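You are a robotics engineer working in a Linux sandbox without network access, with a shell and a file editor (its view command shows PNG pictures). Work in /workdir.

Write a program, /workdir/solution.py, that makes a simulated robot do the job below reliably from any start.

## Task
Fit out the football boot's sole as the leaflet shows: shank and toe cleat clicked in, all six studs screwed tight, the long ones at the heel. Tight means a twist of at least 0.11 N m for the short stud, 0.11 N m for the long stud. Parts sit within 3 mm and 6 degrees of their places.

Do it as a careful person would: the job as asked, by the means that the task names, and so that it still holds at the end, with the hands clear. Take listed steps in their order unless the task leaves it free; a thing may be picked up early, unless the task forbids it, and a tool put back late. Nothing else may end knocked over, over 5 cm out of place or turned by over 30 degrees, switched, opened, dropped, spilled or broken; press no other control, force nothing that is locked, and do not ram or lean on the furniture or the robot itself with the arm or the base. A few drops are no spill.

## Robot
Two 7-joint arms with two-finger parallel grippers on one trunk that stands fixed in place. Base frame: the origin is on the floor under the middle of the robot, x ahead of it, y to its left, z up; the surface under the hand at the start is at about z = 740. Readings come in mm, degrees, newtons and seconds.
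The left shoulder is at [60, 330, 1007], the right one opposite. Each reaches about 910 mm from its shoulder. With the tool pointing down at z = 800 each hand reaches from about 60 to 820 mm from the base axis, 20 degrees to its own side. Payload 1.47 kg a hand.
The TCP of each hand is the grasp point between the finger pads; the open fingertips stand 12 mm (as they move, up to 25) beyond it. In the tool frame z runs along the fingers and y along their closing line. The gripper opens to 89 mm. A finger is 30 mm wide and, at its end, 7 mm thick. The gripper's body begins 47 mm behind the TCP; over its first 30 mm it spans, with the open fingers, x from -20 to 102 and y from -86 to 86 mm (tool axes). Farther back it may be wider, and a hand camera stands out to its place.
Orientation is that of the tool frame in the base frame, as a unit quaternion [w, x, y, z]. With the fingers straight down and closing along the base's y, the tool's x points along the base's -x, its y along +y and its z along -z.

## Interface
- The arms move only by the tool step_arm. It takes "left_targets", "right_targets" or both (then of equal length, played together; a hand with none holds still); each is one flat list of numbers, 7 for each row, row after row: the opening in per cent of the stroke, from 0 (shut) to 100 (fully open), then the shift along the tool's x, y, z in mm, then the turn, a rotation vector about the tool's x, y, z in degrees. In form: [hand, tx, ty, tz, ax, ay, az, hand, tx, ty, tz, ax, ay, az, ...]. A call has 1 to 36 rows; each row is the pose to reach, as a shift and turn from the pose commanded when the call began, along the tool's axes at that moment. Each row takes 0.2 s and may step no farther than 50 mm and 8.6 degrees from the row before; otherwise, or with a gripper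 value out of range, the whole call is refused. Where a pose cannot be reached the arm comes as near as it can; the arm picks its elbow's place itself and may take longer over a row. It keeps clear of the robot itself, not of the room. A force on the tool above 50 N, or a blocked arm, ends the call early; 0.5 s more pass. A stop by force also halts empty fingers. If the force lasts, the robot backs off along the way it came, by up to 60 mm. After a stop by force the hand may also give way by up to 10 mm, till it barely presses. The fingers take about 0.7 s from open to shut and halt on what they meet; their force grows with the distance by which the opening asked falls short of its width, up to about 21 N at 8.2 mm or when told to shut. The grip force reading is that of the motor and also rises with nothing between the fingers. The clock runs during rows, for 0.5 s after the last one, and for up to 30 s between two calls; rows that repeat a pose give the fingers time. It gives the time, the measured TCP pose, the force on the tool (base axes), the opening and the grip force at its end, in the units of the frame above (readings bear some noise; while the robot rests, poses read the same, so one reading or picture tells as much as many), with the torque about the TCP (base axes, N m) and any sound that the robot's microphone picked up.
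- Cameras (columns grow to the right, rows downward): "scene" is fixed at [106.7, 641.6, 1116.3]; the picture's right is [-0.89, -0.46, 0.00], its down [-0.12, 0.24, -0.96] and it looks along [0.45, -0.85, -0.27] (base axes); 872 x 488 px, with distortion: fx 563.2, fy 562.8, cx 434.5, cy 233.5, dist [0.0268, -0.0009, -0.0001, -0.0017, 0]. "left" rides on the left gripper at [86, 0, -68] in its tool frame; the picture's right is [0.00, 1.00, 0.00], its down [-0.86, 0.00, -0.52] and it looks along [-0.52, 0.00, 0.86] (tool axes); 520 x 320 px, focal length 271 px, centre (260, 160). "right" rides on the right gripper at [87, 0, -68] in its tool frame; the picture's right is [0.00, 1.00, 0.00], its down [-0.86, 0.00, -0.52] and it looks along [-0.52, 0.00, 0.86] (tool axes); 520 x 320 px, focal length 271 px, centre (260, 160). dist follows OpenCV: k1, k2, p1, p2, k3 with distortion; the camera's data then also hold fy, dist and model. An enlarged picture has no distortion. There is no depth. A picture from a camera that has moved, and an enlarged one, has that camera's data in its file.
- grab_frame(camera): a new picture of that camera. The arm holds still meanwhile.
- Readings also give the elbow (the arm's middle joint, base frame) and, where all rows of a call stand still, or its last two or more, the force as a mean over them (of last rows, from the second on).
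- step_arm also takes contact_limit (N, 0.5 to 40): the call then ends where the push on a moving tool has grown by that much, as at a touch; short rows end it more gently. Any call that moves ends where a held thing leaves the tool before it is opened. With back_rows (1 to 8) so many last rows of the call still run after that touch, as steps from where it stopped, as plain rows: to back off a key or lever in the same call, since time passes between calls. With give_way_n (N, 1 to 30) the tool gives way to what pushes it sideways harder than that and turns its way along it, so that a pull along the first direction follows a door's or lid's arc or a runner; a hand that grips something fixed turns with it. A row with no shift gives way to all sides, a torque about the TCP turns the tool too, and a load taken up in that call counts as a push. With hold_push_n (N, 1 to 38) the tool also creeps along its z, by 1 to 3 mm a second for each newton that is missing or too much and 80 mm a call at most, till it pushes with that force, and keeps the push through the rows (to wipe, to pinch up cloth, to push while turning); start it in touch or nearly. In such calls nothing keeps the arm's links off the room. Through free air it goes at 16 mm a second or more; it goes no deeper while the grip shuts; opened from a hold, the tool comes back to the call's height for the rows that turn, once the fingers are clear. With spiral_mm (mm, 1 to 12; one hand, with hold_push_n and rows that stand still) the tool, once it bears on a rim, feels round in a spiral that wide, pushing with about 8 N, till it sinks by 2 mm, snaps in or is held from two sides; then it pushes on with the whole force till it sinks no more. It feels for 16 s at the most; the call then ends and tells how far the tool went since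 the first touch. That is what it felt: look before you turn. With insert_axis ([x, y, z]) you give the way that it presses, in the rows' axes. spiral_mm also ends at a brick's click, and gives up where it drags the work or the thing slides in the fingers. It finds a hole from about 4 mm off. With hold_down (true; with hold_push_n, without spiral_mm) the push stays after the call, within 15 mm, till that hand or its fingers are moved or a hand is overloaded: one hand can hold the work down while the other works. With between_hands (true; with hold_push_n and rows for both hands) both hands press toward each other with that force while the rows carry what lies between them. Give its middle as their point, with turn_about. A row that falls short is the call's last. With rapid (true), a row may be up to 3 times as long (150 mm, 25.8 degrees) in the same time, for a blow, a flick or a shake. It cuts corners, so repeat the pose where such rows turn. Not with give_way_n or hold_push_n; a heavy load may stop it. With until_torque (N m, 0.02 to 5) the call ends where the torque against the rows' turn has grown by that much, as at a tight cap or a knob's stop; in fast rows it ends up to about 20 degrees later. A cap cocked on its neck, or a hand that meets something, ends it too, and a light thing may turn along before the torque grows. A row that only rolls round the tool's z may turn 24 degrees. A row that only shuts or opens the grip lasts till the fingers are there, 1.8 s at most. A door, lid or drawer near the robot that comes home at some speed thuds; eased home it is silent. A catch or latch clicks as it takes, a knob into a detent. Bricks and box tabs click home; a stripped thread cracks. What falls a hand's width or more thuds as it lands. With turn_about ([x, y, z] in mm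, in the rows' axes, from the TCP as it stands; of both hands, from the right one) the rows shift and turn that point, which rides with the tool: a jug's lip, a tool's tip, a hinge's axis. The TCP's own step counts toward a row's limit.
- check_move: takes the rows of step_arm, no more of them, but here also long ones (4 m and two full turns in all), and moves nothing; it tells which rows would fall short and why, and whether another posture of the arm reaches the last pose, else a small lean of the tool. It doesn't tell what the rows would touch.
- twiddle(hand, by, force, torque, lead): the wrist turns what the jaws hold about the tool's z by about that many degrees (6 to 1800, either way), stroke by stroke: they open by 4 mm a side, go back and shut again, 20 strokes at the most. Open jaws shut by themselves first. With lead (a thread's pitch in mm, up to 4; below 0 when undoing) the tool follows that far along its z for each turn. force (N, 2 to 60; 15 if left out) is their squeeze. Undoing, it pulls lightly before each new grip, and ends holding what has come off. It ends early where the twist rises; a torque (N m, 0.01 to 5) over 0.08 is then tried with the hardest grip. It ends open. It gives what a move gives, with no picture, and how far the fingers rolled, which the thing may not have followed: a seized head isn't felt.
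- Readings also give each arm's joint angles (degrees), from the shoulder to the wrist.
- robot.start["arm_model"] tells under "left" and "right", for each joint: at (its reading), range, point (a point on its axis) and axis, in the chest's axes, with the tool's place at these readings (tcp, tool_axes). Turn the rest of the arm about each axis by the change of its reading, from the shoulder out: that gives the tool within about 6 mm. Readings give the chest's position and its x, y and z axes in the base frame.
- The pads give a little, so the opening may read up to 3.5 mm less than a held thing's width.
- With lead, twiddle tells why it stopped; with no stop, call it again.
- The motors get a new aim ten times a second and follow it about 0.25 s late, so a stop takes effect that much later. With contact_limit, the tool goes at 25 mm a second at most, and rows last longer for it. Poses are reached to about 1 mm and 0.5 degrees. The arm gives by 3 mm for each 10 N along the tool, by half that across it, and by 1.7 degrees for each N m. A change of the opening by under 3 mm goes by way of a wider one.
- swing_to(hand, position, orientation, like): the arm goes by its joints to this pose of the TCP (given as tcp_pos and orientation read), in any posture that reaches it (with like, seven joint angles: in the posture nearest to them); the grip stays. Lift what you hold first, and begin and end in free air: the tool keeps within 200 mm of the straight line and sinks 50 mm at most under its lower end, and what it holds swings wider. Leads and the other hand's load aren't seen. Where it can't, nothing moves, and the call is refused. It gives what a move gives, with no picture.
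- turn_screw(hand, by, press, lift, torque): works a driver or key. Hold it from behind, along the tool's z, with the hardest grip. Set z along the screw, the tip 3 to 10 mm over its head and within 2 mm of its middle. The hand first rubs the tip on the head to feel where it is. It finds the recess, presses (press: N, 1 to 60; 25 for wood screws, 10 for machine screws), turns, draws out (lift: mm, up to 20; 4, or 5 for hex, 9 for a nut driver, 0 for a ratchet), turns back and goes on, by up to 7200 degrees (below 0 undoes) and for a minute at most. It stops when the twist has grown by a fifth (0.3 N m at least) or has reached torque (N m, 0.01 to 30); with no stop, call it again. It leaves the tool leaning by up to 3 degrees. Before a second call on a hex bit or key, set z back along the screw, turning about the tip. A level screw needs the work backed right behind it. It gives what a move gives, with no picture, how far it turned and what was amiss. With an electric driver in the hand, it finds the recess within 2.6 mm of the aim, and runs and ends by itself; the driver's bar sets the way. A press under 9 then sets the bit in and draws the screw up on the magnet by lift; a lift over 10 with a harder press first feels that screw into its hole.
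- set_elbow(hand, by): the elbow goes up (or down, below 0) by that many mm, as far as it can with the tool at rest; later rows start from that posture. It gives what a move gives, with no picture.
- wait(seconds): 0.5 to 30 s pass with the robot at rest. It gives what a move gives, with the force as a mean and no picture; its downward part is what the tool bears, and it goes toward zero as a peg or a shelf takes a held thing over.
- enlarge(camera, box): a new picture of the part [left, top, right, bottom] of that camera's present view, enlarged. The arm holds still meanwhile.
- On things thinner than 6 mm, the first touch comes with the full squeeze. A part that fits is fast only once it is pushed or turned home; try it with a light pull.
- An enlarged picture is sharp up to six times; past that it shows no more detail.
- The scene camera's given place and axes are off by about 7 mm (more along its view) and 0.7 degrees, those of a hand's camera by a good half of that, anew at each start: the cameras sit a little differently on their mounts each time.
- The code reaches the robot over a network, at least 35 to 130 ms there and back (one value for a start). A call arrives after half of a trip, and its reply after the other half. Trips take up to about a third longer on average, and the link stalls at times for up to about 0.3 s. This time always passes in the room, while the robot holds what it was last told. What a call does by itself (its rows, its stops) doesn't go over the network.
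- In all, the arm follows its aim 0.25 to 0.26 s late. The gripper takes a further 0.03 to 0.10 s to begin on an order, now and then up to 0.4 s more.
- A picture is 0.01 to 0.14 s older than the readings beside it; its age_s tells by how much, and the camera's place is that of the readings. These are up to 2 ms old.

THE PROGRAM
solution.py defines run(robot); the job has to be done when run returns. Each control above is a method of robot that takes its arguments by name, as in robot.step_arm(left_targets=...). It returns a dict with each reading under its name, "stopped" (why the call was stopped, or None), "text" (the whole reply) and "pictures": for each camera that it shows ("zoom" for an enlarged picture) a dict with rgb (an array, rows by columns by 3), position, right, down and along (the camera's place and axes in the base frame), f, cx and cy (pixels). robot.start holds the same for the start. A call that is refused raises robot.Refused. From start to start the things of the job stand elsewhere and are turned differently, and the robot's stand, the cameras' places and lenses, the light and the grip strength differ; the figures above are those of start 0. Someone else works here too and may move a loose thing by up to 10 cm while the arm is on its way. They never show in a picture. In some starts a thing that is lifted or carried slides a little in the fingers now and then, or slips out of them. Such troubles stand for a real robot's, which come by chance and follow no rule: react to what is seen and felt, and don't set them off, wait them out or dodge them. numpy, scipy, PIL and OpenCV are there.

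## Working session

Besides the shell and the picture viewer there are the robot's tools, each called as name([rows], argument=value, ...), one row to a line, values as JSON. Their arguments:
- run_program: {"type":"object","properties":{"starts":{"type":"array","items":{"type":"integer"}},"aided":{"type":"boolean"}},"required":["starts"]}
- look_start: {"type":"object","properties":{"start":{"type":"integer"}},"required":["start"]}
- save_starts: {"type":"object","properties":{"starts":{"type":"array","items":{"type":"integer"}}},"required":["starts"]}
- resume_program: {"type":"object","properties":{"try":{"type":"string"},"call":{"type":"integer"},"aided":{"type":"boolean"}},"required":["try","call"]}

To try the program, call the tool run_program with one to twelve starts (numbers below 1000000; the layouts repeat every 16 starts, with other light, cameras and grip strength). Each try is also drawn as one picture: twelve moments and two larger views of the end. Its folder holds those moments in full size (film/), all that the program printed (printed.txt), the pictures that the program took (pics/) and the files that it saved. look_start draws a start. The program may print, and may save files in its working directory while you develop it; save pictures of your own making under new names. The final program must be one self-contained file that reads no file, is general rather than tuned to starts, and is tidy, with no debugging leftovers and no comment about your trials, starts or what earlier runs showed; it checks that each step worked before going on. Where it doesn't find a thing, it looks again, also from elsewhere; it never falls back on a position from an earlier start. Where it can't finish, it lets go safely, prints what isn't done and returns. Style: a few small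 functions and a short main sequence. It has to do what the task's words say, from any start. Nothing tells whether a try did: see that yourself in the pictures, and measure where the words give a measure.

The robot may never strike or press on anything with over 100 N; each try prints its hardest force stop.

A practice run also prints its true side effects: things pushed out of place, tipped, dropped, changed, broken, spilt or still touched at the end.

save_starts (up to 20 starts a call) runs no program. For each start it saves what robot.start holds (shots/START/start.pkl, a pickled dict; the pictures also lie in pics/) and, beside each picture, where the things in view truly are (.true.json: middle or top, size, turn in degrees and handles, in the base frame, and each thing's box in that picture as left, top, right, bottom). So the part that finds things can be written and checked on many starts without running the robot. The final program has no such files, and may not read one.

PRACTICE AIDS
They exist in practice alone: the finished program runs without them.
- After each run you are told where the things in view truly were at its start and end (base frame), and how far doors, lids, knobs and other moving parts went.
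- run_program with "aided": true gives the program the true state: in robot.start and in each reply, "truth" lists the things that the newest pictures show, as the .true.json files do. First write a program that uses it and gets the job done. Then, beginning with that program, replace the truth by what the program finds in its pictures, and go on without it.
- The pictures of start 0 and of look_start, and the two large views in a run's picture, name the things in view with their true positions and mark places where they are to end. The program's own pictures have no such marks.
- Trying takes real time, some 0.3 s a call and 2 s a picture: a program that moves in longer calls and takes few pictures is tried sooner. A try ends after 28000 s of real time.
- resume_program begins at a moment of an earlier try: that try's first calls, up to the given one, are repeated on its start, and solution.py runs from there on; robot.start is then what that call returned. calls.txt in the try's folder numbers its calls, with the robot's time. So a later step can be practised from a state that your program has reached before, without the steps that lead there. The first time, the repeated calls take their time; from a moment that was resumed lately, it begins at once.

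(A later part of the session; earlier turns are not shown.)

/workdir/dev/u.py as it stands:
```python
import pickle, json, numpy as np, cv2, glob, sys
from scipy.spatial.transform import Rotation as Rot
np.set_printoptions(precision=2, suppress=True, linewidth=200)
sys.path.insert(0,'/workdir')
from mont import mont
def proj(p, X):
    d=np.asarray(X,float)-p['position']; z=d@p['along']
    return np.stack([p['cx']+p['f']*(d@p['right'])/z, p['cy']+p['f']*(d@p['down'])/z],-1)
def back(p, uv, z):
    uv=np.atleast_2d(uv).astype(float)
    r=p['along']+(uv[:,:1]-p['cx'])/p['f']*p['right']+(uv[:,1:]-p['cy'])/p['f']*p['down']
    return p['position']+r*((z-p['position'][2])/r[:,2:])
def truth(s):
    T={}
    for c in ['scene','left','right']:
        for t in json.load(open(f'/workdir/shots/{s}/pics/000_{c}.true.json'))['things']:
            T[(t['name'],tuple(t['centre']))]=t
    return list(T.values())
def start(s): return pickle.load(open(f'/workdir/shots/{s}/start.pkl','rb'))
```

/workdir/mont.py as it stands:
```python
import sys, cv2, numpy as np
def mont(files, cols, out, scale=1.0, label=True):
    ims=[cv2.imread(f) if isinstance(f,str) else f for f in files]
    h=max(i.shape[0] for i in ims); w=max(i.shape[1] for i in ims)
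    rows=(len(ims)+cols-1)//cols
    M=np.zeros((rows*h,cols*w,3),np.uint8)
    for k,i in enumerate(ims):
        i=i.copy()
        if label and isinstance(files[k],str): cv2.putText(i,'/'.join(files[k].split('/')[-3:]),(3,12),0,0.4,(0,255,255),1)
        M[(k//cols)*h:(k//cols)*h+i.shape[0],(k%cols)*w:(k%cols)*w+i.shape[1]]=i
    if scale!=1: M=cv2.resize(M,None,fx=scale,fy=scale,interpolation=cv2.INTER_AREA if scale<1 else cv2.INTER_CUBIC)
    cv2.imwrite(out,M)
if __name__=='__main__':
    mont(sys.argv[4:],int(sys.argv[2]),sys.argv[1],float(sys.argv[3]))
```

View /workdir/m1.png

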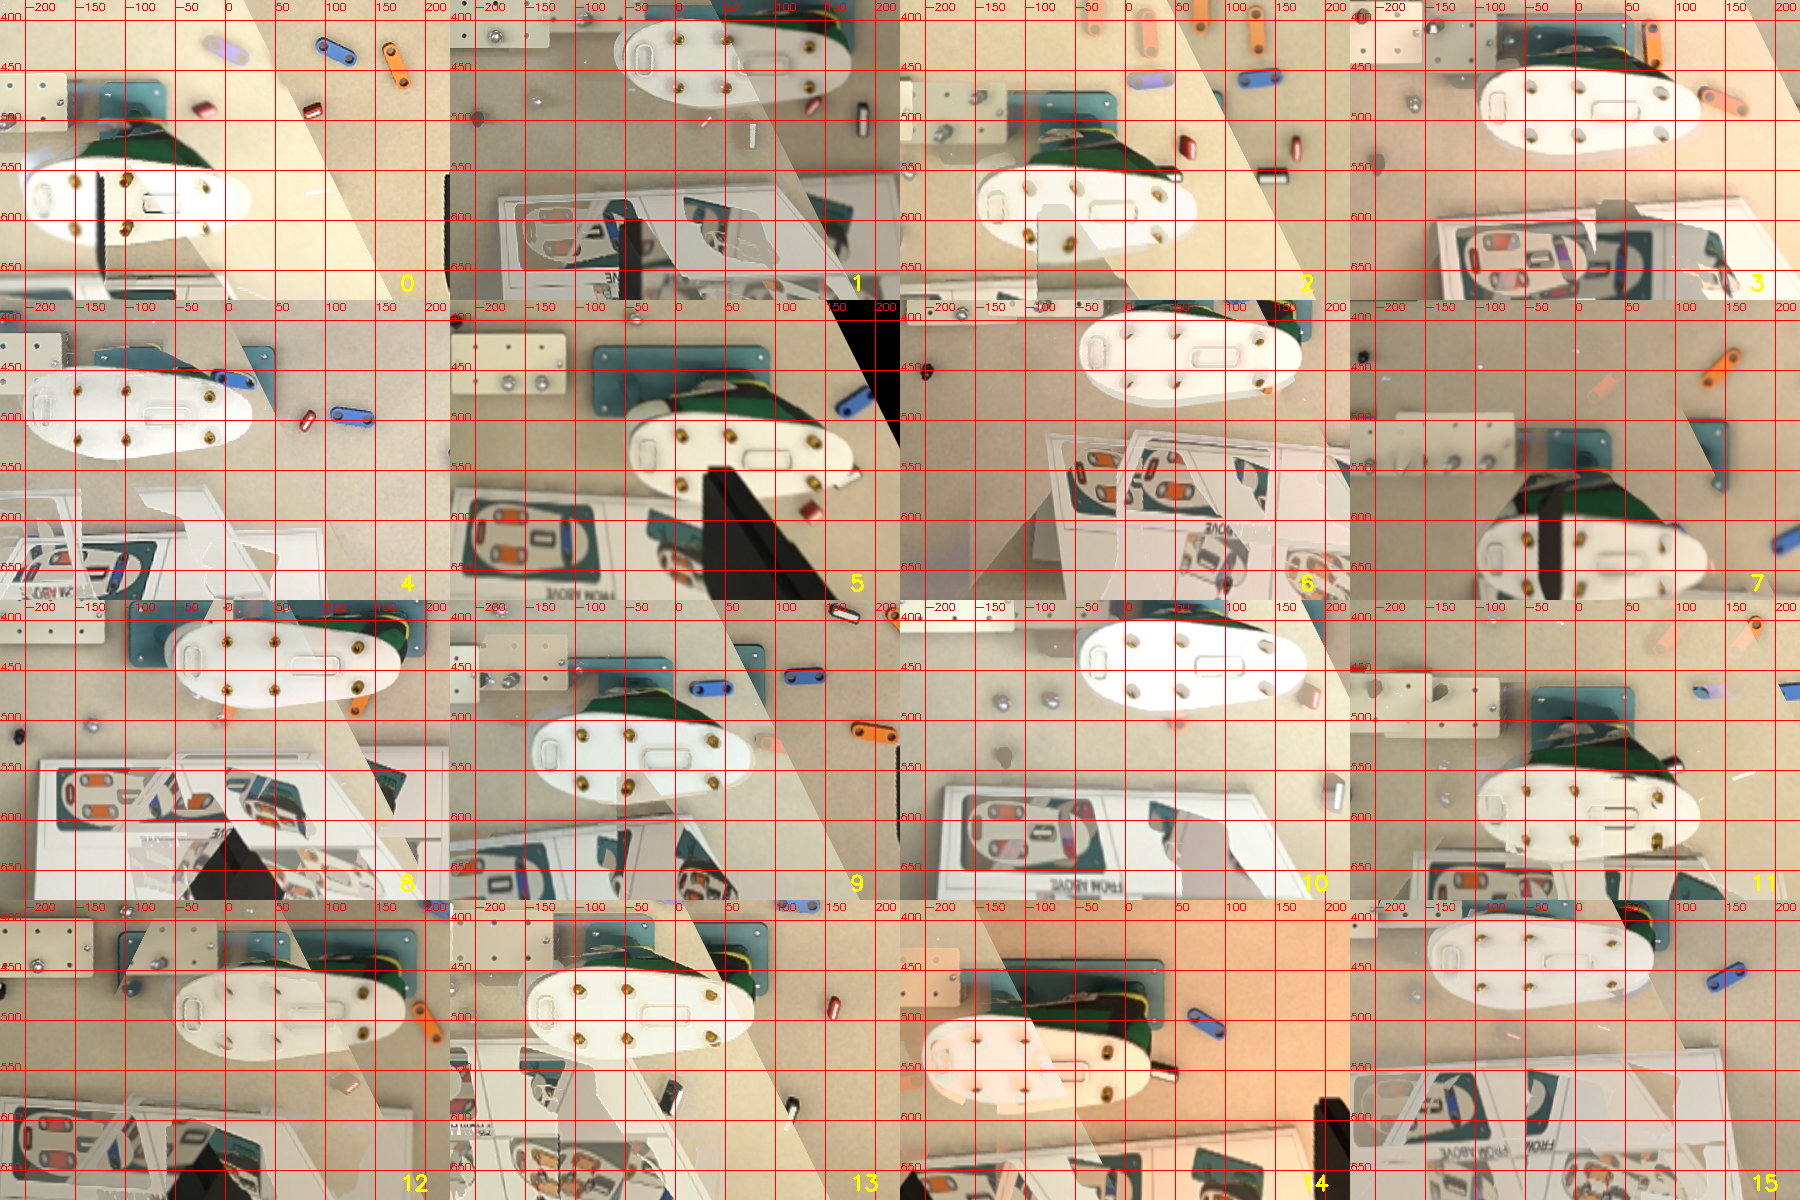

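```bash
cd /workdir; cat > dev/lib1.py <<'EOF'
import time, pickle
import numpy as np, cv2
from scipy.spatial.transform import Rotation as Rot
np.set_printoptions(precision=2, suppress=True, linewidth=200)
UP = np.array([0., 0, 1])

def rot(v):
    return Rot.from_rotvec(v, degrees=True).as_matrix()

def down(yaw, pitch=0.0):
    return rot([0, 0, yaw]) @ np.diag([-1., 1, -1]) @ rot([0, pitch, 0])

def swing_twist(R):
    axis = np.cross(-UP, R[:, 2]); n = np.linalg.norm(axis)
    swing = axis / max(n, 1e-9) * np.degrees(np.arctan2(n, -R[2, 2]))
    x = rot(-swing) @ R[:, 0]
    return swing, np.degrees(np.arctan2(-x[1], -x[0]))

def save(n, p):
    cv2.imwrite(n + '.png', cv2.cvtColor(p['rgb'], cv2.COLOR_RGB2BGR))

class Arm:
    def __init__(s, robot, side):
        s.robot, s.side = robot, side
        s.sign = 1 if side == 'left' else -1
        s.shoulder = np.array(robot.start['chest position']) + robot.start['arm_model'][side]['point'][0]
        s.take(robot.start); s.grip = min(100, s.gap / .89)
    def take(s, r):
        s.r = r
        if s.side + '_tcp_pos' not in r: return r
        s.pos = np.array(r[s.side + '_tcp_pos'], float)
        w, x, y, z = r[s.side + '_orientation']
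        s.R = Rot.from_quat([x, y, z, w]).as_matrix()
        s.gap = r[s.side + '_finger_gap']; s.force = np.array(r[s.side + '_force']); s.q = r[s.side + '_joint angles']
        s.torque = np.array(r[s.side + '_wrist_torque'])
        return r
    def rows(s, rows, **kw):
        return s.take(s.robot.step_arm(**{s.side + '_targets': [float(v) for v in np.ravel(rows)]}, **kw))
    def bearing(s, pos):
        d = np.asarray(pos) - s.shoulder
        return np.degrees(np.arctan2(d[1], d[0]))
    def spare(s, pos, R):
        d = pos - 247 * R[:, 2] - s.shoulder
        along = d @ R[:, 2]
        return 649 - np.hypot(along, np.sqrt(max(d @ d - along ** 2, 0)) - 76)
    def go(s, pos=None, R=None, grip=None, step=45, hold=2, **kw):
        pos = s.pos if pos is None else np.array(pos, float)
        R = s.R if R is None else R
        if grip is not None: s.grip = grip
        p0 = s.pos
        (s0, y0), (s1, y1) = swing_twist(s.R), swing_twist(R)
        y0 += 360 * round((s.bearing(p0) + 180 + s.sign * s.q[6] - y0) / 360)
        if abs((y1 - y0 + 180) % 360 - 180) < 25: y1 = y0 + (y1 - y0 + 180) % 360 - 180
        else: y1 = s.bearing(pos) + (y1 - s.bearing(pos)) % 360
        n = int(max(1, np.ceil(np.linalg.norm(pos - p0) / step), np.ceil((abs(y1 - y0) + np.linalg.norm(s1 - s0)) / 8.)))
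        path = [(p0 + t * (pos - p0), rot(s0 + t * (s1 - s0)) @ down(y0 + t * (y1 - y0))) for t in np.arange(1, n + 1) / n]
        for k in range(0, n, 21):
            part = path[k:k + 21]
            part += part[-1:] * hold
            r = s.rows([[s.grip, *(s.R.T @ (p - s.pos)), *Rot.from_matrix(s.R.T @ Q).as_rotvec(degrees=True)] for p, Q in part], **kw)
            if r['stopped']: break
        s.err = (s.pos - pos, Rot.from_matrix(s.R @ R.T).as_rotvec(degrees=True))
        return r
    def see_pose(s, target, psi, dist, lean=0):
        out = rot([0, 0, s.bearing(target) + 90])[:, 0]
        for extra in range(0, 50, 5):
            R = rot(-out * (lean + extra)) @ down(s.bearing(target) + psi)
            pos = target - R @ (np.array([86, 0, -68]) + dist * np.array([-.36, 0, .933]))
            if s.spare(pos, R) > 15: break
        return pos, R
    def zoom(s, name, pts, cam=None, wide=False):
        cam = cam or s.side
        p = s.robot.start['pictures'][cam]
        if cam == 'scene': P, A = p['position'], np.array([p['right'], p['down'], p['along']])
        else:
            P = s.pos + s.R @ [86.5, 0, -68]; A = np.array([[0, 1, 0], [-.857, 0, -.515], [-.515, 0, .857]]) @ s.R.T
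        d = (np.array(pts) - P) @ A.T
        uv = d[:, :2] / d[:, 2:] * p['f'] + [p['cx'], p['cy']]
        H, W = p['rgb'].shape[:2]
        box = [*np.maximum(uv.min(0), 0), *np.minimum(uv.max(0), [W, H])]
        r = s.robot.enlarge(camera=cam, box=[int(round(b)) for b in box])
        save(name, r['pictures']['zoom'])
        pickle.dump(dict(zoom=r['pictures']['zoom'], pos=s.pos, R=s.R, side=s.side, box=box), open(name + '.pkl', 'wb'))
        return r
    def wide(s, name):
        p = s.robot.grab_frame(camera=s.side)['pictures'][s.side]
        save(name, p)
        pickle.dump(dict(zoom=p, pos=s.pos, R=s.R, side=s.side), open(name + '.pkl', 'wb'))
def cube(c, h):
    return np.array(c) + np.array([[a, b, d] for a in (-1, 1) for b in (-1, 1) for d in (-1, 1)]) * h
EOF
cat > dev/e2.py <<'EOF'
def run(robot):
    L = Arm(robot, 'left'); Rr = Arm(robot, 'right')
    B = np.array([595., -90, 880]) if abs(robot.start['left_tcp_pos'][1]-62.3)<3 else np.array([445., 60, 880])
    L.go([350, 300, 1050], down(60)); Rr.go([350, -330, 1050], down(-60))
    for a in (L, Rr):
        home = a.pos, a.R
        for k, (psi, dist, lean) in enumerate([(40, 190, 0), (90, 180, 20), (135, 230, 0), (180, 170, 0), (180, 190, 25), (225, 200, 0), (270, 180, 20), (320, 190, 0), (320, 190, 25)][::a.sign]):
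            pos, R = a.see_pose(B, psi, dist, lean)
            a.go(pos, R); e1 = a.err
            a.go(pos, R); e2 = a.err
            print(a.side, k, 'err', *e1, *e2, a.q, round(a.spare(pos, R)), a.r['clock'])
            a.zoom(f'{a.side}{k}', cube(B, [45, 120, 5]))
        a.go(*home)
        for g in (80, 60, 40, 30, 20, 10, 0, 100):
            a.rows([[g, 0, 0, 0, 0, 0, 0]]); print(g, a.gap, a.r[a.side+'_grip_force'], a.r['clock'])
EOF
cat dev/lib1.py dev/e2.py > solution.py
```

```text
(no output)
```

run_program(starts=[0,8])

```text
start 0: the program ran to its end; ended at 107 s after 76 calls; force stops 0; side effects: none; picture: runs/004_start0/film.png
truly, at the start (base frame, mm): forefoot rail middle [761.0, 55.0, 744.0], turned 154.0 degrees; forefoot rail middle [522.0, 222.0, 744.0], turned 22.0 degrees; heel bridge middle [501.0, 135.0, 744.0], turned -116.0 degrees; arch shank middle [697.0, 108.0, 746.0], turned 98.0 degrees; toe cleat middle [585.0, 101.0, 747.0], turned 21.0 degrees; short stud middle [405.0, -94.0, 750.0], turned 161.0 degrees; short stud middle [427.0, -332.0, 750.0], turned -177.0 degrees; short stud middle [655.0, -237.0, 750.0], turned 120.0 degrees; short stud middle [589.0, -325.0, 760.0], turned -39.0 degrees; long stud middle [505.0, -322.0, 752.0], turned 131.0 degrees; long stud middle [585.0, -418.0, 752.0], turned -113.0 degrees
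truly, at the end (base frame, mm): forefoot rail middle [761.0, 55.0, 744.0], turned 154.0 degrees; forefoot rail middle [522.0, 222.0, 744.0], turned 22.0 degrees; heel bridge middle [501.0, 135.0, 744.0], turned -116.0 degrees; arch shank middle [697.0, 108.0, 746.0], turned 98.0 degrees; toe cleat middle [585.0, 101.0, 747.0], turned 21.0 degrees; short stud middle [405.0, -94.0, 750.0], turned 161.0 degrees; short stud middle [427.0, -332.0, 750.0], turned -177.0 degrees; short stud middle [655.0, -237.0, 750.0], turned 120.0 degrees; short stud middle [589.0, -325.0, 760.0], turned -39.0 degrees; long stud middle [505.0, -322.0, 752.0], turned 131.0 degrees; long stud middle [585.0, -418.0, 752.0], turned -113.0 degrees
4, 38.3, -4.6, 54.6, 2.9, 82.2, -46.4] 25 17.7
left 3 err [-0.59  1.19 -1.81] [ 0.22 -0.07 -0.05] [ 0.81 -1.11 -0.41] [-0.1   0.4  -0.05] [45.5, 41.5, -13.4, 58.0, 9.2, 81.7, -4.2] 33 21.5
left 4 err [ 0.08 -0.16  0.31] [-0.04 -0.03 -0.01] [ 0.08 -0.16  0.41] [0.1  0.04 0.01] [52.3, 12.8, -15.0, 109.9, 5.9, 32.8, -4.0] 178 24.6
left 5 err [-2.1   0.62  0.01] [-0.23 -0.17  0.12] [ 0.5  -0.08  0.51] [0.21 0.09 0.13] [50.5, 36.9, -19.0, 63.1, 11.7, 76.9, 40.4] 41 28.9
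left 6 err [ 0.68 -0.93  0.29] [ 0.09 -0.13 -0.18] [0.38 0.27 0.09] [ 0.09 -0.13 -0.18] [65.5, 22.6, -29.5, 96.3, 14.7, 44.5, 82.7] 129 32.9
left 7 err [-0.49  0.81 -0.43] [-0.17 -0.07  0.23] [-0.09 -0.39 -0.03] [-0.17  0.08 -0.26] [54.8, 46.5, -32.5, 51.8, 23.9, 81.9, 131.3] 22 37.0
left 8 err [ 0.3  -0.27  2.17] [ 0.01 -0.24  0.05] [-0.6  -1.07 -1.33] [-0.13  0.32  0.02] [72.9, 21.1, -38.0, 101.0, 20.3, 38.4, 128.3] 147 39.9
80 71.1 0.0 49.2
60 52.6 0.1 50.2
40 36.1 0.1 51.2
30 26.6 0.1 52.1
20 18.1 0.0 53.1
10 9.7 0.1 54.1
0 0.0 17.0 55.1
100 88.7 0.0 56.5
right 0 err [0.05 0.83 1.57] [-0.05 -0.43 -0.03] [0.55 0.43 0.37] [-0.33 -0.02 -0.15] [110.7, -4.1, -87.0, 123.4, -7.1, 32.1, -136.1] 234 60.5
right 1 err [ 0.17 -1.2  -0.97] [ 0.23 -0.03  0.19] [0.27 0.2  0.13] [ 0.34 -0.05  0.19] [164.0, -37.2, -122.4, 78.2, -31.0, 80.9, -123.7] 77 63.5
right 2 err [-1.1   0.94  0.19] [-0.33  0.28 -0.11] [0.7  0.24 0.49] [-0.18 -0.11 -0.02] [140.3, -5.7, -117.3, 119.6, -7.4, 37.8, -87.2] 216 67.7
right 3 err [-0.92 -0.21  0.1 ] [ 0.25  0.04 -0.12] [0.28 0.19 0.1 ] [ 0.25  0.04 -0.12] [162.0, -29.6, -125.3, 84.9, -24.1, 77.9, -31.0] 95 71.8
right 4 err [ 0.08 -0.05 -0.19] [-0.19  0.02  0.15] [ 0.08  0.05 -0.09] [-0.19  0.02  0.15] [139.2, 10.1, -116.0, 130.2, 17.4, 30.2, -12.7] 265 75.8
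right 5 err [ 0.02 -0.94  1.09] [ 0.11  0.02 -0.06] [ 0.62  0.36 -0.51] [ 0.11  0.02 -0.06] [156.8, -29.6, -120.1, 92.6, -26.4, 73.3, 17.2] 120 78.9
right 6 err [-1.21 -0.24 -0.09] [ 0.09 -0.13  0.08] [-0.01  0.16  0.01] [ 0.09 -0.13  0.08] [164.1, -32.3, -122.2, 78.0, -27.1, 83.9, 61.1] 75 82.5
right 7 err [-0.03 -0.14  0.49] [-0.25 -0.04 -0.19] [-0.13 -0.14 -0.61] [-0.2   0.07 -0.11] [146.8, -5.6, -119.0, 119.4, -9.8, 38.3, 99.4] 216 86.6
right 8 err [ 0.24 -0.14  0.63] [0.13 0.22 0.24] [ 0.24 -0.14  0.33] [ 0.38 -0.17 -0.33] [170.0, -33.6, -130.0, 78.9, -25.5, 78.7, 156.0] 77 90.7
80 70.8 0.1 99.8
60 52.7 0.0 100.8
40 35.9 0.0 101.8
30 26.7 0.0 102.8
20 18.1 0.1 103.8
10 9.6 0.1 104.8
0 0.0 16.8 105.8
100 88.8 0.1 107.2

start 8: the program ran to its end; ended at 104 s after 76 calls; force stops 0; side effects: none; picture: runs/004_start8/film.png
truly, at the start (base frame, mm): forefoot rail middle [557.0, 97.0, 744.0], turned 155.0 degrees; forefoot rail middle [343.0, 40.0, 744.0], turned -129.0 degrees; heel bridge middle [431.0, 303.0, 744.0], turned -70.0 degrees; arch shank middle [552.0, 396.0, 746.0], turned 6.0 degrees; toe cleat middle [536.0, 308.0, 747.0], turned 7.0 degrees; short stud middle [361.0, -115.0, 750.0], turned -141.0 degrees; short stud middle [253.0, -187.0, 750.0], turned 50.0 degrees; short stud middle [537.0, 43.0, 750.0], turned -12.0 degrees; short stud middle [582.0, -111.0, 750.0], turned -74.0 degrees; long stud middle [255.0, -118.0, 752.0], turned -48.0 degrees; long stud middle [597.0, -221.0, 752.0], turned -162.0 degrees; leaflet middle [730.0, 21.0, 873.0], turned -90.0 degrees
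truly, at the end (base frame, mm): forefoot rail middle [557.0, 97.0, 744.0], turned 155.0 degrees; forefoot rail middle [343.0, 40.0, 744.0], turned -129.0 degrees; heel bridge middle [431.0, 303.0, 744.0], turned -70.0 degrees; arch shank middle [552.0, 396.0, 746.0], turned 6.0 degrees; toe cleat middle [536.0, 308.0, 747.0], turned 7.0 degrees; short stud middle [361.0, -115.0, 750.0], turned -141.0 degrees; short stud middle [253.0, -187.0, 750.0], turned 50.0 degrees; short stud middle [537.0, 43.0, 750.0], turned -12.0 degrees; short stud middle [582.0, -111.0, 750.0], turned -74.0 degrees; long stud middle [255.0, -118.0, 752.0], turned -48.0 degrees; long stud middle [597.0, -221.0, 752.0], turned -162.0 degrees
 109.7, -1.9, 72.5, -43.9] 175 16.7
left 3 err [ 0.7  -0.34  0.19] [-0.07  0.14  0.14] [-0.3  -0.04  0.29] [0.07 0.22 0.03] [69.9, -5.5, -33.9, 121.4, -3.4, 63.4, 2.8] 224 20.1
left 4 err [-0.04  0.02 -0.69] [-0.11 -0.41 -0.  ] [ 0.06 -0.08  0.31] [0.17 0.11 0.02] [63.9, -31.7, -28.7, 150.9, -26.8, 34.8, 19.7] 367 23.0
left 5 err [-0.41  0.52  0.4 ] [-0.35  0.08 -0.31] [-0.51  0.32 -0.6 ] [ 0.13 -0.22  0.26] [65.0, -3.4, -27.9, 115.2, -2.0, 67.7, 48.1] 197 27.0
left 6 err [ 0.26 -0.17  0.09] [ 0.16  0.22 -0.05] [ 0.06 -0.17  0.19] [ 0.01  0.01 -0.05] [59.3, -20.8, -20.3, 142.1, -13.7, 38.2, 103.2] 319 31.0
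left 7 err [-0.44 -0.2   0.43] [-0.18  0.14 -0.25] [0.06 0.8  0.23] [-0.18  0.14  0.25] [54.7, 2.0, -18.8, 111.0, 0.9, 67.2, 140.8] 181 34.9
left 8 err [ 0.5  -0.94 -0.83] [ 0.17 -0.23  0.17] [-0.2   0.56  0.17] [ 0.15 -0.23 -0.32] [53.9, -24.1, -16.8, 145.8, -14.3, 32.9, 151.9] 336 37.9
80 70.7 0.0 47.2
60 52.9 0.0 48.2
40 36.0 0.1 49.2
30 26.7 0.1 50.1
20 17.9 0.0 51.1
10 7.9 0.0 52.0
0 0.0 22.5 53.0
100 88.9 0.1 54.5
right 0 err [ 0.    0.02 -2.43] [-0.33  0.23  0.  ] [ 0.   -0.18 -0.43] [ 0.14 -0.1   0.03] [91.4, -10.9, -46.4, 131.6, -13.7, 31.3, -131.6] 268 59.0
right 1 err [0.38 0.15 1.33] [ 0.23 -0.1   0.12] [-0.12 -0.45 -0.37] [-0.24  0.22  0.12] [84.9, 24.6, -50.6, 90.6, 19.4, 74.3, -154.0] 112 62.0
right 2 err [-0.28  0.02  0.09] [-0.11 -0.08 -0.04] [ 0.52 -0.38  0.09] [-0.15 -0.19 -0.06] [104.0, -8.8, -59.9, 127.5, -11.6, 37.4, -84.2] 251 66.0
right 3 err [-0.29  0.2  -0.2 ] [ 0.4   0.24 -0.3 ] [ 0.51 -0.1  -0.3 ] [-0.16 -0.    0.27] [95.7, 22.3, -61.4, 95.7, 20.1, 74.4, -60.2] 129 69.9
right 4 err [-0.96  0.52  0.31] [0.17 0.01 0.11] [ 0.54 -0.18  0.51] [ 0.11 -0.13  0.07] [99.9, -19.5, -53.3, 137.0, -29.3, 32.4, 21.2] 299 73.9
right 5 err [-0.08 -0.05 -0.21] [-0.11 -0.04 -0.2 ] [ 0.02 -0.25 -0.11] [-0.11 -0.04 -0.2 ] [102.3, 20.7, -65.1, 103.5, 20.0, 68.7, -14.0] 155 76.9
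right 6 err [ 0.3   0.62 -0.39] [ 0.   -0.11  0.2 ] [-0.5  -0.28 -0.59] [ 0.    0.   -0.15] [100.5, 28.7, -71.0, 89.5, 27.3, 81.4, 27.3] 109 80.2
right 7 err [-0.   -1.16  1.49] [-0.11  0.26  0.15] [ 0.1   0.74 -0.51] [ 0.32  0.03 -0.23] [141.0, 31.2, -101.1, 124.9, 44.3, 47.7, 61.9] 251 84.2
right 8 err [ 0.08  0.06 -1.37] [-0.41 -0.23  0.16] [-0.82  0.46  0.63] [-0.08  0.08  0.16] [101.9, 43.4, -80.2, 88.5, 42.7, 84.6, 114.6] 112 88.2
80 70.9 0.1 96.5
60 52.9 0.0 97.5
40 36.5 0.0 98.6
30 26.5 0.0 99.6
20 18.0 0.0 100.5
10 8.0 0.1 101.5
0 0.2 22.1 102.4
100 88.7 0.0 103.8
```

```bash
cd /workdir; ls runs; cd runs/*_start8; cat printed.txt;  python3 ../../mont.py ../../m1.png 4 0.9 left?.png right?.png
```

```text
001_start0
003_start0
004_start0
004_start8
left 0 err [-0.63 -0.22 -1.37] [ 0.23  0.01 -0.02] [0.67 0.08 0.83] [ 0.11  0.   -0.02] [89.4, 3.7, -57.1, 110.7, 3.2, 67.4, -144.0] 181 8.8
left 1 err [ 0.31 -0.79  0.29] [-0.35  0.21 -0.12] [-0.49  0.71  0.39] [0.12 0.01 0.33] [73.7, -25.6, -39.7, 141.5, -24.8, 40.7, -74.3] 319 12.8
left 2 err [ 0.45 -0.15 -0.19] [ 0.01 -0.16 -0.13] [-0.75  0.25 -0.09] [ 0.01 -0.16 -0.13] [73.6, -2.9, -37.9, 109.7, -1.9, 72.5, -43.9] 175 16.7
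left 3 err [ 0.7  -0.34  0.19] [-0.07  0.14  0.14] [-0.3  -0.04  0.29] [0.07 0.22 0.03] [69.9, -5.5, -33.9, 121.4, -3.4, 63.4, 2.8] 224 20.1
left 4 err [-0.04  0.02 -0.69] [-0.11 -0.41 -0.  ] [ 0.06 -0.08  0.31] [0.17 0.11 0.02] [63.9, -31.7, -28.7, 150.9, -26.8, 34.8, 19.7] 367 23.0
left 5 err [-0.41  0.52  0.4 ] [-0.35  0.08 -0.31] [-0.51  0.32 -0.6 ] [ 0.13 -0.22  0.26] [65.0, -3.4, -27.9, 115.2, -2.0, 67.7, 48.1] 197 27.0
left 6 err [ 0.26 -0.17  0.09] [ 0.16  0.22 -0.05] [ 0.06 -0.17  0.19] [ 0.01  0.01 -0.05] [59.3, -20.8, -20.3, 142.1, -13.7, 38.2, 103.2] 319 31.0
left 7 err [-0.44 -0.2   0.43] [-0.18  0.14 -0.25] [0.06 0.8  0.23] [-0.18  0.14  0.25] [54.7, 2.0, -18.8, 111.0, 0.9, 67.2, 140.8] 181 34.9
left 8 err [ 0.5  -0.94 -0.83] [ 0.17 -0.23  0.17] [-0.2   0.56  0.17] [ 0.15 -0.23 -0.32] [53.9, -24.1, -16.8, 145.8, -14.3, 32.9, 151.9] 336 37.9
80 70.7 0.0 47.2
60 52.9 0.0 48.2
40 36.0 0.1 49.2
30 26.7 0.1 50.1
20 17.9 0.0 51.1
10 7.9 0.0 52.0
0 0.0 22.5 53.0
100 88.9 0.1 54.5
right 0 err [ 0.    0.02 -2.43] [-0.33  0.23  0.  ] [ 0.   -0.18 -0.43] [ 0.14 -0.1   0.03] [91.4, -10.9, -46.4, 131.6, -13.7, 31.3, -131.6] 268 59.0
right 1 err [0.38 0.15 1.33] [ 0.23 -0.1   0.12] [-0.12 -0.45 -0.37] [-0.24  0.22  0.12] [84.9, 24.6, -50.6, 90.6, 19.4, 74.3, -154.0] 112 62.0
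right 2 err [-0.28  0.02  0.09] [-0.11 -0.08 -0.04] [ 0.52 -0.38  0.09] [-0.15 -0.19 -0.06] [104.0, -8.8, -59.9, 127.5, -11.6, 37.4, -84.2] 251 66.0
right 3 err [-0.29  0.2  -0.2 ] [ 0.4   0.24 -0.3 ] [ 0.51 -0.1  -0.3 ] [-0.16 -0.    0.27] [95.7, 22.3, -61.4, 95.7, 20.1, 74.4, -60.2] 129 69.9
right 4 err [-0.96  0.52  0.31] [0.17 0.01 0.11] [ 0.54 -0.18  0.51] [ 0.11 -0.13  0.07] [99.9, -19.5, -53.3, 137.0, -29.3, 32.4, 21.2] 299 73.9
right 5 err [-0.08 -0.05 -0.21] [-0.11 -0.04 -0.2 ] [ 0.02 -0.25 -0.11] [-0.11 -0.04 -0.2 ] [102.3, 20.7, -65.1, 103.5, 20.0, 68.7, -14.0] 155 76.9
right 6 err [ 0.3   0.62 -0.39] [ 0.   -0.11  0.2 ] [-0.5  -0.28 -0.59] [ 0.    0.   -0.15] [100.5, 28.7, -71.0, 89.5, 27.3, 81.4, 27.3] 109 80.2
right 7 err [-0.   -1.16  1.49] [-0.11  0.26  0.15] [ 0.1   0.74 -0.51] [ 0.32  0.03 -0.23] [141.0, 31.2, -101.1, 124.9, 44.3, 47.7, 61.9] 251 84.2
right 8 err [ 0.08  0.06 -1.37] [-0.41 -0.23  0.16] [-0.82  0.46  0.63] [-0.08  0.08  0.16] [101.9, 43.4, -80.2, 88.5, 42.7, 84.6, 114.6] 112 88.2
80 70.9 0.1 96.5
60 52.9 0.0 97.5
40 36.5 0.0 98.6
30 26.5 0.0 99.6
20 18.0 0.0 100.5
10 8.0 0.1 101.5
0 0.2 22.1 102.4
100 88.7 0.0 103.8
```

View /workdir/m1.png

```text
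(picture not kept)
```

```bash
cd /workdir/dev; cat > t2.py <<'EOF'
from u import *
from scipy.optimize import least_squares
def posts(p):
    im=p['rgb'].astype(np.float32)+4
    im=cv2.GaussianBlur(im,(0,0),0.7)
    # yellowness
    y=np.log(im[...,1]/im[...,2]); 
    g=im.mean(2); br=g>np.percentile(g,85)
    y0=np.median(y[br]); r0=np.median(np.log(im[...,0]/im[...,1])[br])
    rg=np.log(im[...,0]/im[...,1])-r0
    m=((y-y0>0.3)&(rg<0.5)&(rg>-0.05)).astype(np.uint8)
    m=cv2.morphologyEx(m,cv2.MORPH_CLOSE,np.ones((3,3)))
    out=[]
    for c in cv2.findContours(m,cv2.RETR_EXTERNAL,cv2.CHAIN_APPROX_NONE)[0]:
        h=cv2.convexHull(c); M=cv2.moments(h)
        x,yy,w,hh=cv2.boundingRect(h)
        if M['m00']>120 and M['m00']<1500 and x>0 and yy>0 and x+w<520 and yy+hh<320: out.append((M['m10']/M['m00'],M['m01']/M['m00'],M['m00']))
    return np.array(out),m
for run,B in [('004_start0',[595,-90]),('004_start8',[445,60])]:
    nom=np.array([[-24,-60],[24,-60],[-24,-12],[24,-12],[-20.5,70],[20.5,70]])+B
    nom=np.c_[nom,np.full(6,875.)]
    obs=[];V=[];ms=[]
    for si,side in enumerate(['left','right']):
        for k in range(9):
            d=pickle.load(open(f'../runs/{run}/{side}{k}.pkl','rb')); p=d['zoom']
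            b,m=posts(p); ms.append(cv2.cvtColor(m*255,cv2.COLOR_GRAY2BGR)//2+p['rgb'][...,::-1]//2)
            W=back(p,b[:,:2],875)
            for j in range(6):
                e=np.linalg.norm(W-nom[j],axis=1)
                if e.min()<14: obs.append((si,len(V),j,*b[e.argmin()]))
            V.append(d)
            A=np.array([p['right'],p['down'],p['along']])
            if k<3: print(side,d['R'].T@(p['position']-d['pos']),(A@d['R']).ravel()*100,p['f'])
    def cam(p,x):
        A=np.array([p['right'],p['down'],p['along']]); 
        q=dict(p); q['position']=p['position']+x[:3]@A
        A=Rot.from_rotvec(x[3:6],degrees=True).as_matrix()@A
        q['right'],q['down'],q['along']=A
        return q
    def res(x,sep=False):
        r=[]
        for si,v,j,u_,v_,a in obs:
            q=cam(V[v]['zoom'],x[si*6:si*6+6]); X=x[12:30].reshape(6,3)[j]+(x[30:33] if si and sep else 0)
            r+=list((proj(q,X)-[u_,v_])*((X-q['position'])@q['along'])/q['f'])
        return np.array(r)
    for sep in (False,True):
        s=least_squares(res,np.r_[np.zeros(12),nom.ravel(),0,0,0],loss='soft_l1',f_scale=.2,args=(sep,))
        print(len(obs),'rms',np.sqrt(np.mean(s.fun**2)),np.median(abs(s.fun)),'\n',s.x[:6],s.x[6:12],s.x[30:]); 
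        if not sep: print(s.x[12:30].reshape(6,3).T)
    o=np.array(obs)
    print(np.array([s.fun.reshape(-1,2)[o[:,1]==v].mean(0) for v in range(18)]).T)
mont(ms[:6],3,'../m1.png')
EOF
python3 t2.py
```

```text
left [ 86.3    0.31 -68.44] [  0.01 100.01  -0.02 -85.71  -0.   -51.52 -51.53   0.01  85.7 ] 341.9
left [ 86.06   0.36 -68.2 ] [ -0.04 100.01  -0.12 -85.61  -0.09 -51.67 -51.67   0.09  85.62] 330.9
left [ 85.85  -0.13 -68.15] [ -0.04 100.    -0.27 -85.49  -0.17 -51.89 -51.89   0.22  85.48] 372.1
right [ 86.06  -0.33 -67.15] [ -0.05 100.    -0.15 -85.73  -0.12 -51.47 -51.47   0.11  85.73] 342.8
right [ 85.84   0.08 -67.13] [  0.05 100.     0.05 -85.7    0.08 -51.53 -51.53  -0.03  85.7 ] 362.2
right [ 86.49  -0.08 -66.99] [ -0.09 100.    -0.08 -85.67  -0.13 -51.58 -51.59   0.02  85.67] 341.3
82 rms 0.6987249119078124 0.1545979810031307 
 [ 4.75  4.28  7.67  0.18  0.48 -1.03] [ 0.4   1.63 -3.67  0.26 -0.03 -0.88] [  9.93 -16.97   4.15]
[[ 568.29  616.85  568.99  617.54  576.12  616.66]
 [-143.53 -144.22  -95.94  -96.67  -13.9   -14.54]
 [ 874.94  874.69  875.27  875.05  875.5   875.3 ]]
82 rms 0.6511095767174608 0.11524430476540991 
 [ 3.99  4.24  4.89  0.56  0.12 -0.57] [ 0.02  2.03 -4.59  0.2  -0.23 -0.41] [ 0.65 -0.64 -1.94]
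[[ 0.12 -0.26  0.03  0.08 -0.03 -0.1   0.17   nan   nan  0.79 -0.01  0.16  0.04 -0.21 -0.16  0.01 -0.05  0.03]
 [-0.05  0.09 -0.14 -0.09  0.15 -0.01  0.13   nan   nan -1.11  0.04  0.16  0.13  0.23 -0.09 -0.12  0.18 -0.25]]
left [ 86.67   0.69 -68.21] [ -0.   100.     0.04 -85.56   0.01 -51.77 -51.77  -0.05  85.55] 348.7
left [ 86.48   0.13 -68.48] [  0.03 100.     0.09 -85.57   0.06 -51.75 -51.75  -0.07  85.57] 336.0
left [ 86.19   0.31 -67.98] [  0.04 100.     0.03 -85.63   0.04 -51.63 -51.63  -0.    85.64] 381.9
right [ 86.46   0.2  -67.06] [  0.07 100.    -0.06 -85.56   0.03 -51.75 -51.75   0.08  85.57] 330.7
right [ 86.22   0.39 -67.24] [  0.11  99.99   0.02 -85.49   0.11 -51.88 -51.88   0.04  85.49] 348.7
right [ 86.62   0.42 -66.86] [  0.05 100.     0.03 -85.63   0.06 -51.65 -51.66   0.    85.62] 333.4
99 rms 0.914993412094083 0.1685197513260024 
 [ 4.29 -2.9  -9.11  0.42 -0.21 -0.11] [ 2.11  1.67 -6.39 -0.2   0.07 -0.21] [ 99.91  14.53 -83.55]
[[418.32 467.33 418.61 467.61 424.99 465.93]
 [  5.51   5.28  53.53  53.22 136.43 136.05]
 [876.18 876.19 876.17 876.09 876.08 876.62]]
99 rms 0.9054767850552304 0.11533293934681138 
 [ 3.61 -2.26 -9.87  0.34 -0.5   0.34] [ 2.05  1.68 -5.98 -0.3  -0.07  0.35] [ 0.74  0.13 -1.18]
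[[-0.07  0.17  0.04 -0.11 -0.2  -0.07  0.05  0.06 -1.42 -0.06 -0.01 -0.01  0.17  0.03 -0.31 -0.13  0.15  0.06]
 [-0.12 -0.08 -0.01  0.05 -0.02 -0.05  0.23  0.25 -1.83  0.19 -0.05  0.12 -0.17 -0.16  0.1  -0.03  0.01 -0.11]]/workdir/dev/t2.py:51: RuntimeWarning: Mean of empty slice.
  print(np.array([s.fun.reshape(-1,2)[o[:,1]==v].mean(0) for v in range(18)]).T)
numpy/_core/_methods.py:136: RuntimeWarning: invalid value encountered in divide
  ret = um.true_divide(
```

```bash
cd /workdir/dev; cat > t3.py <<'EOF'
from u import *
nom=np.array([[418.3,5.5],[467.3,5.3],[418.6,53.5],[467.6,53.2],[425,136.4],[465.9,136]]); ims=[]
for n in ['left0','left2','right1','right4']:
    p=pickle.load(open(f'../runs/004_start8/{n}.pkl','rb'))['zoom']
    for j in (0,3,5):
        u,v=proj(p,[*nom[j],876]).astype(int)
        c=cv2.getRectSubPix(p['rgb'],(64,64),(float(u),float(v)))[...,::-1]
        c=cv2.resize(c,None,fx=3,fy=3,interpolation=cv2.INTER_CUBIC)
        ims+=[c,cv2.cvtColor(c[...,0],cv2.COLOR_GRAY2BGR)]
mont(ims,6,'../m1.png')
EOF
python3 t3.py
```

```text
(no output)
```

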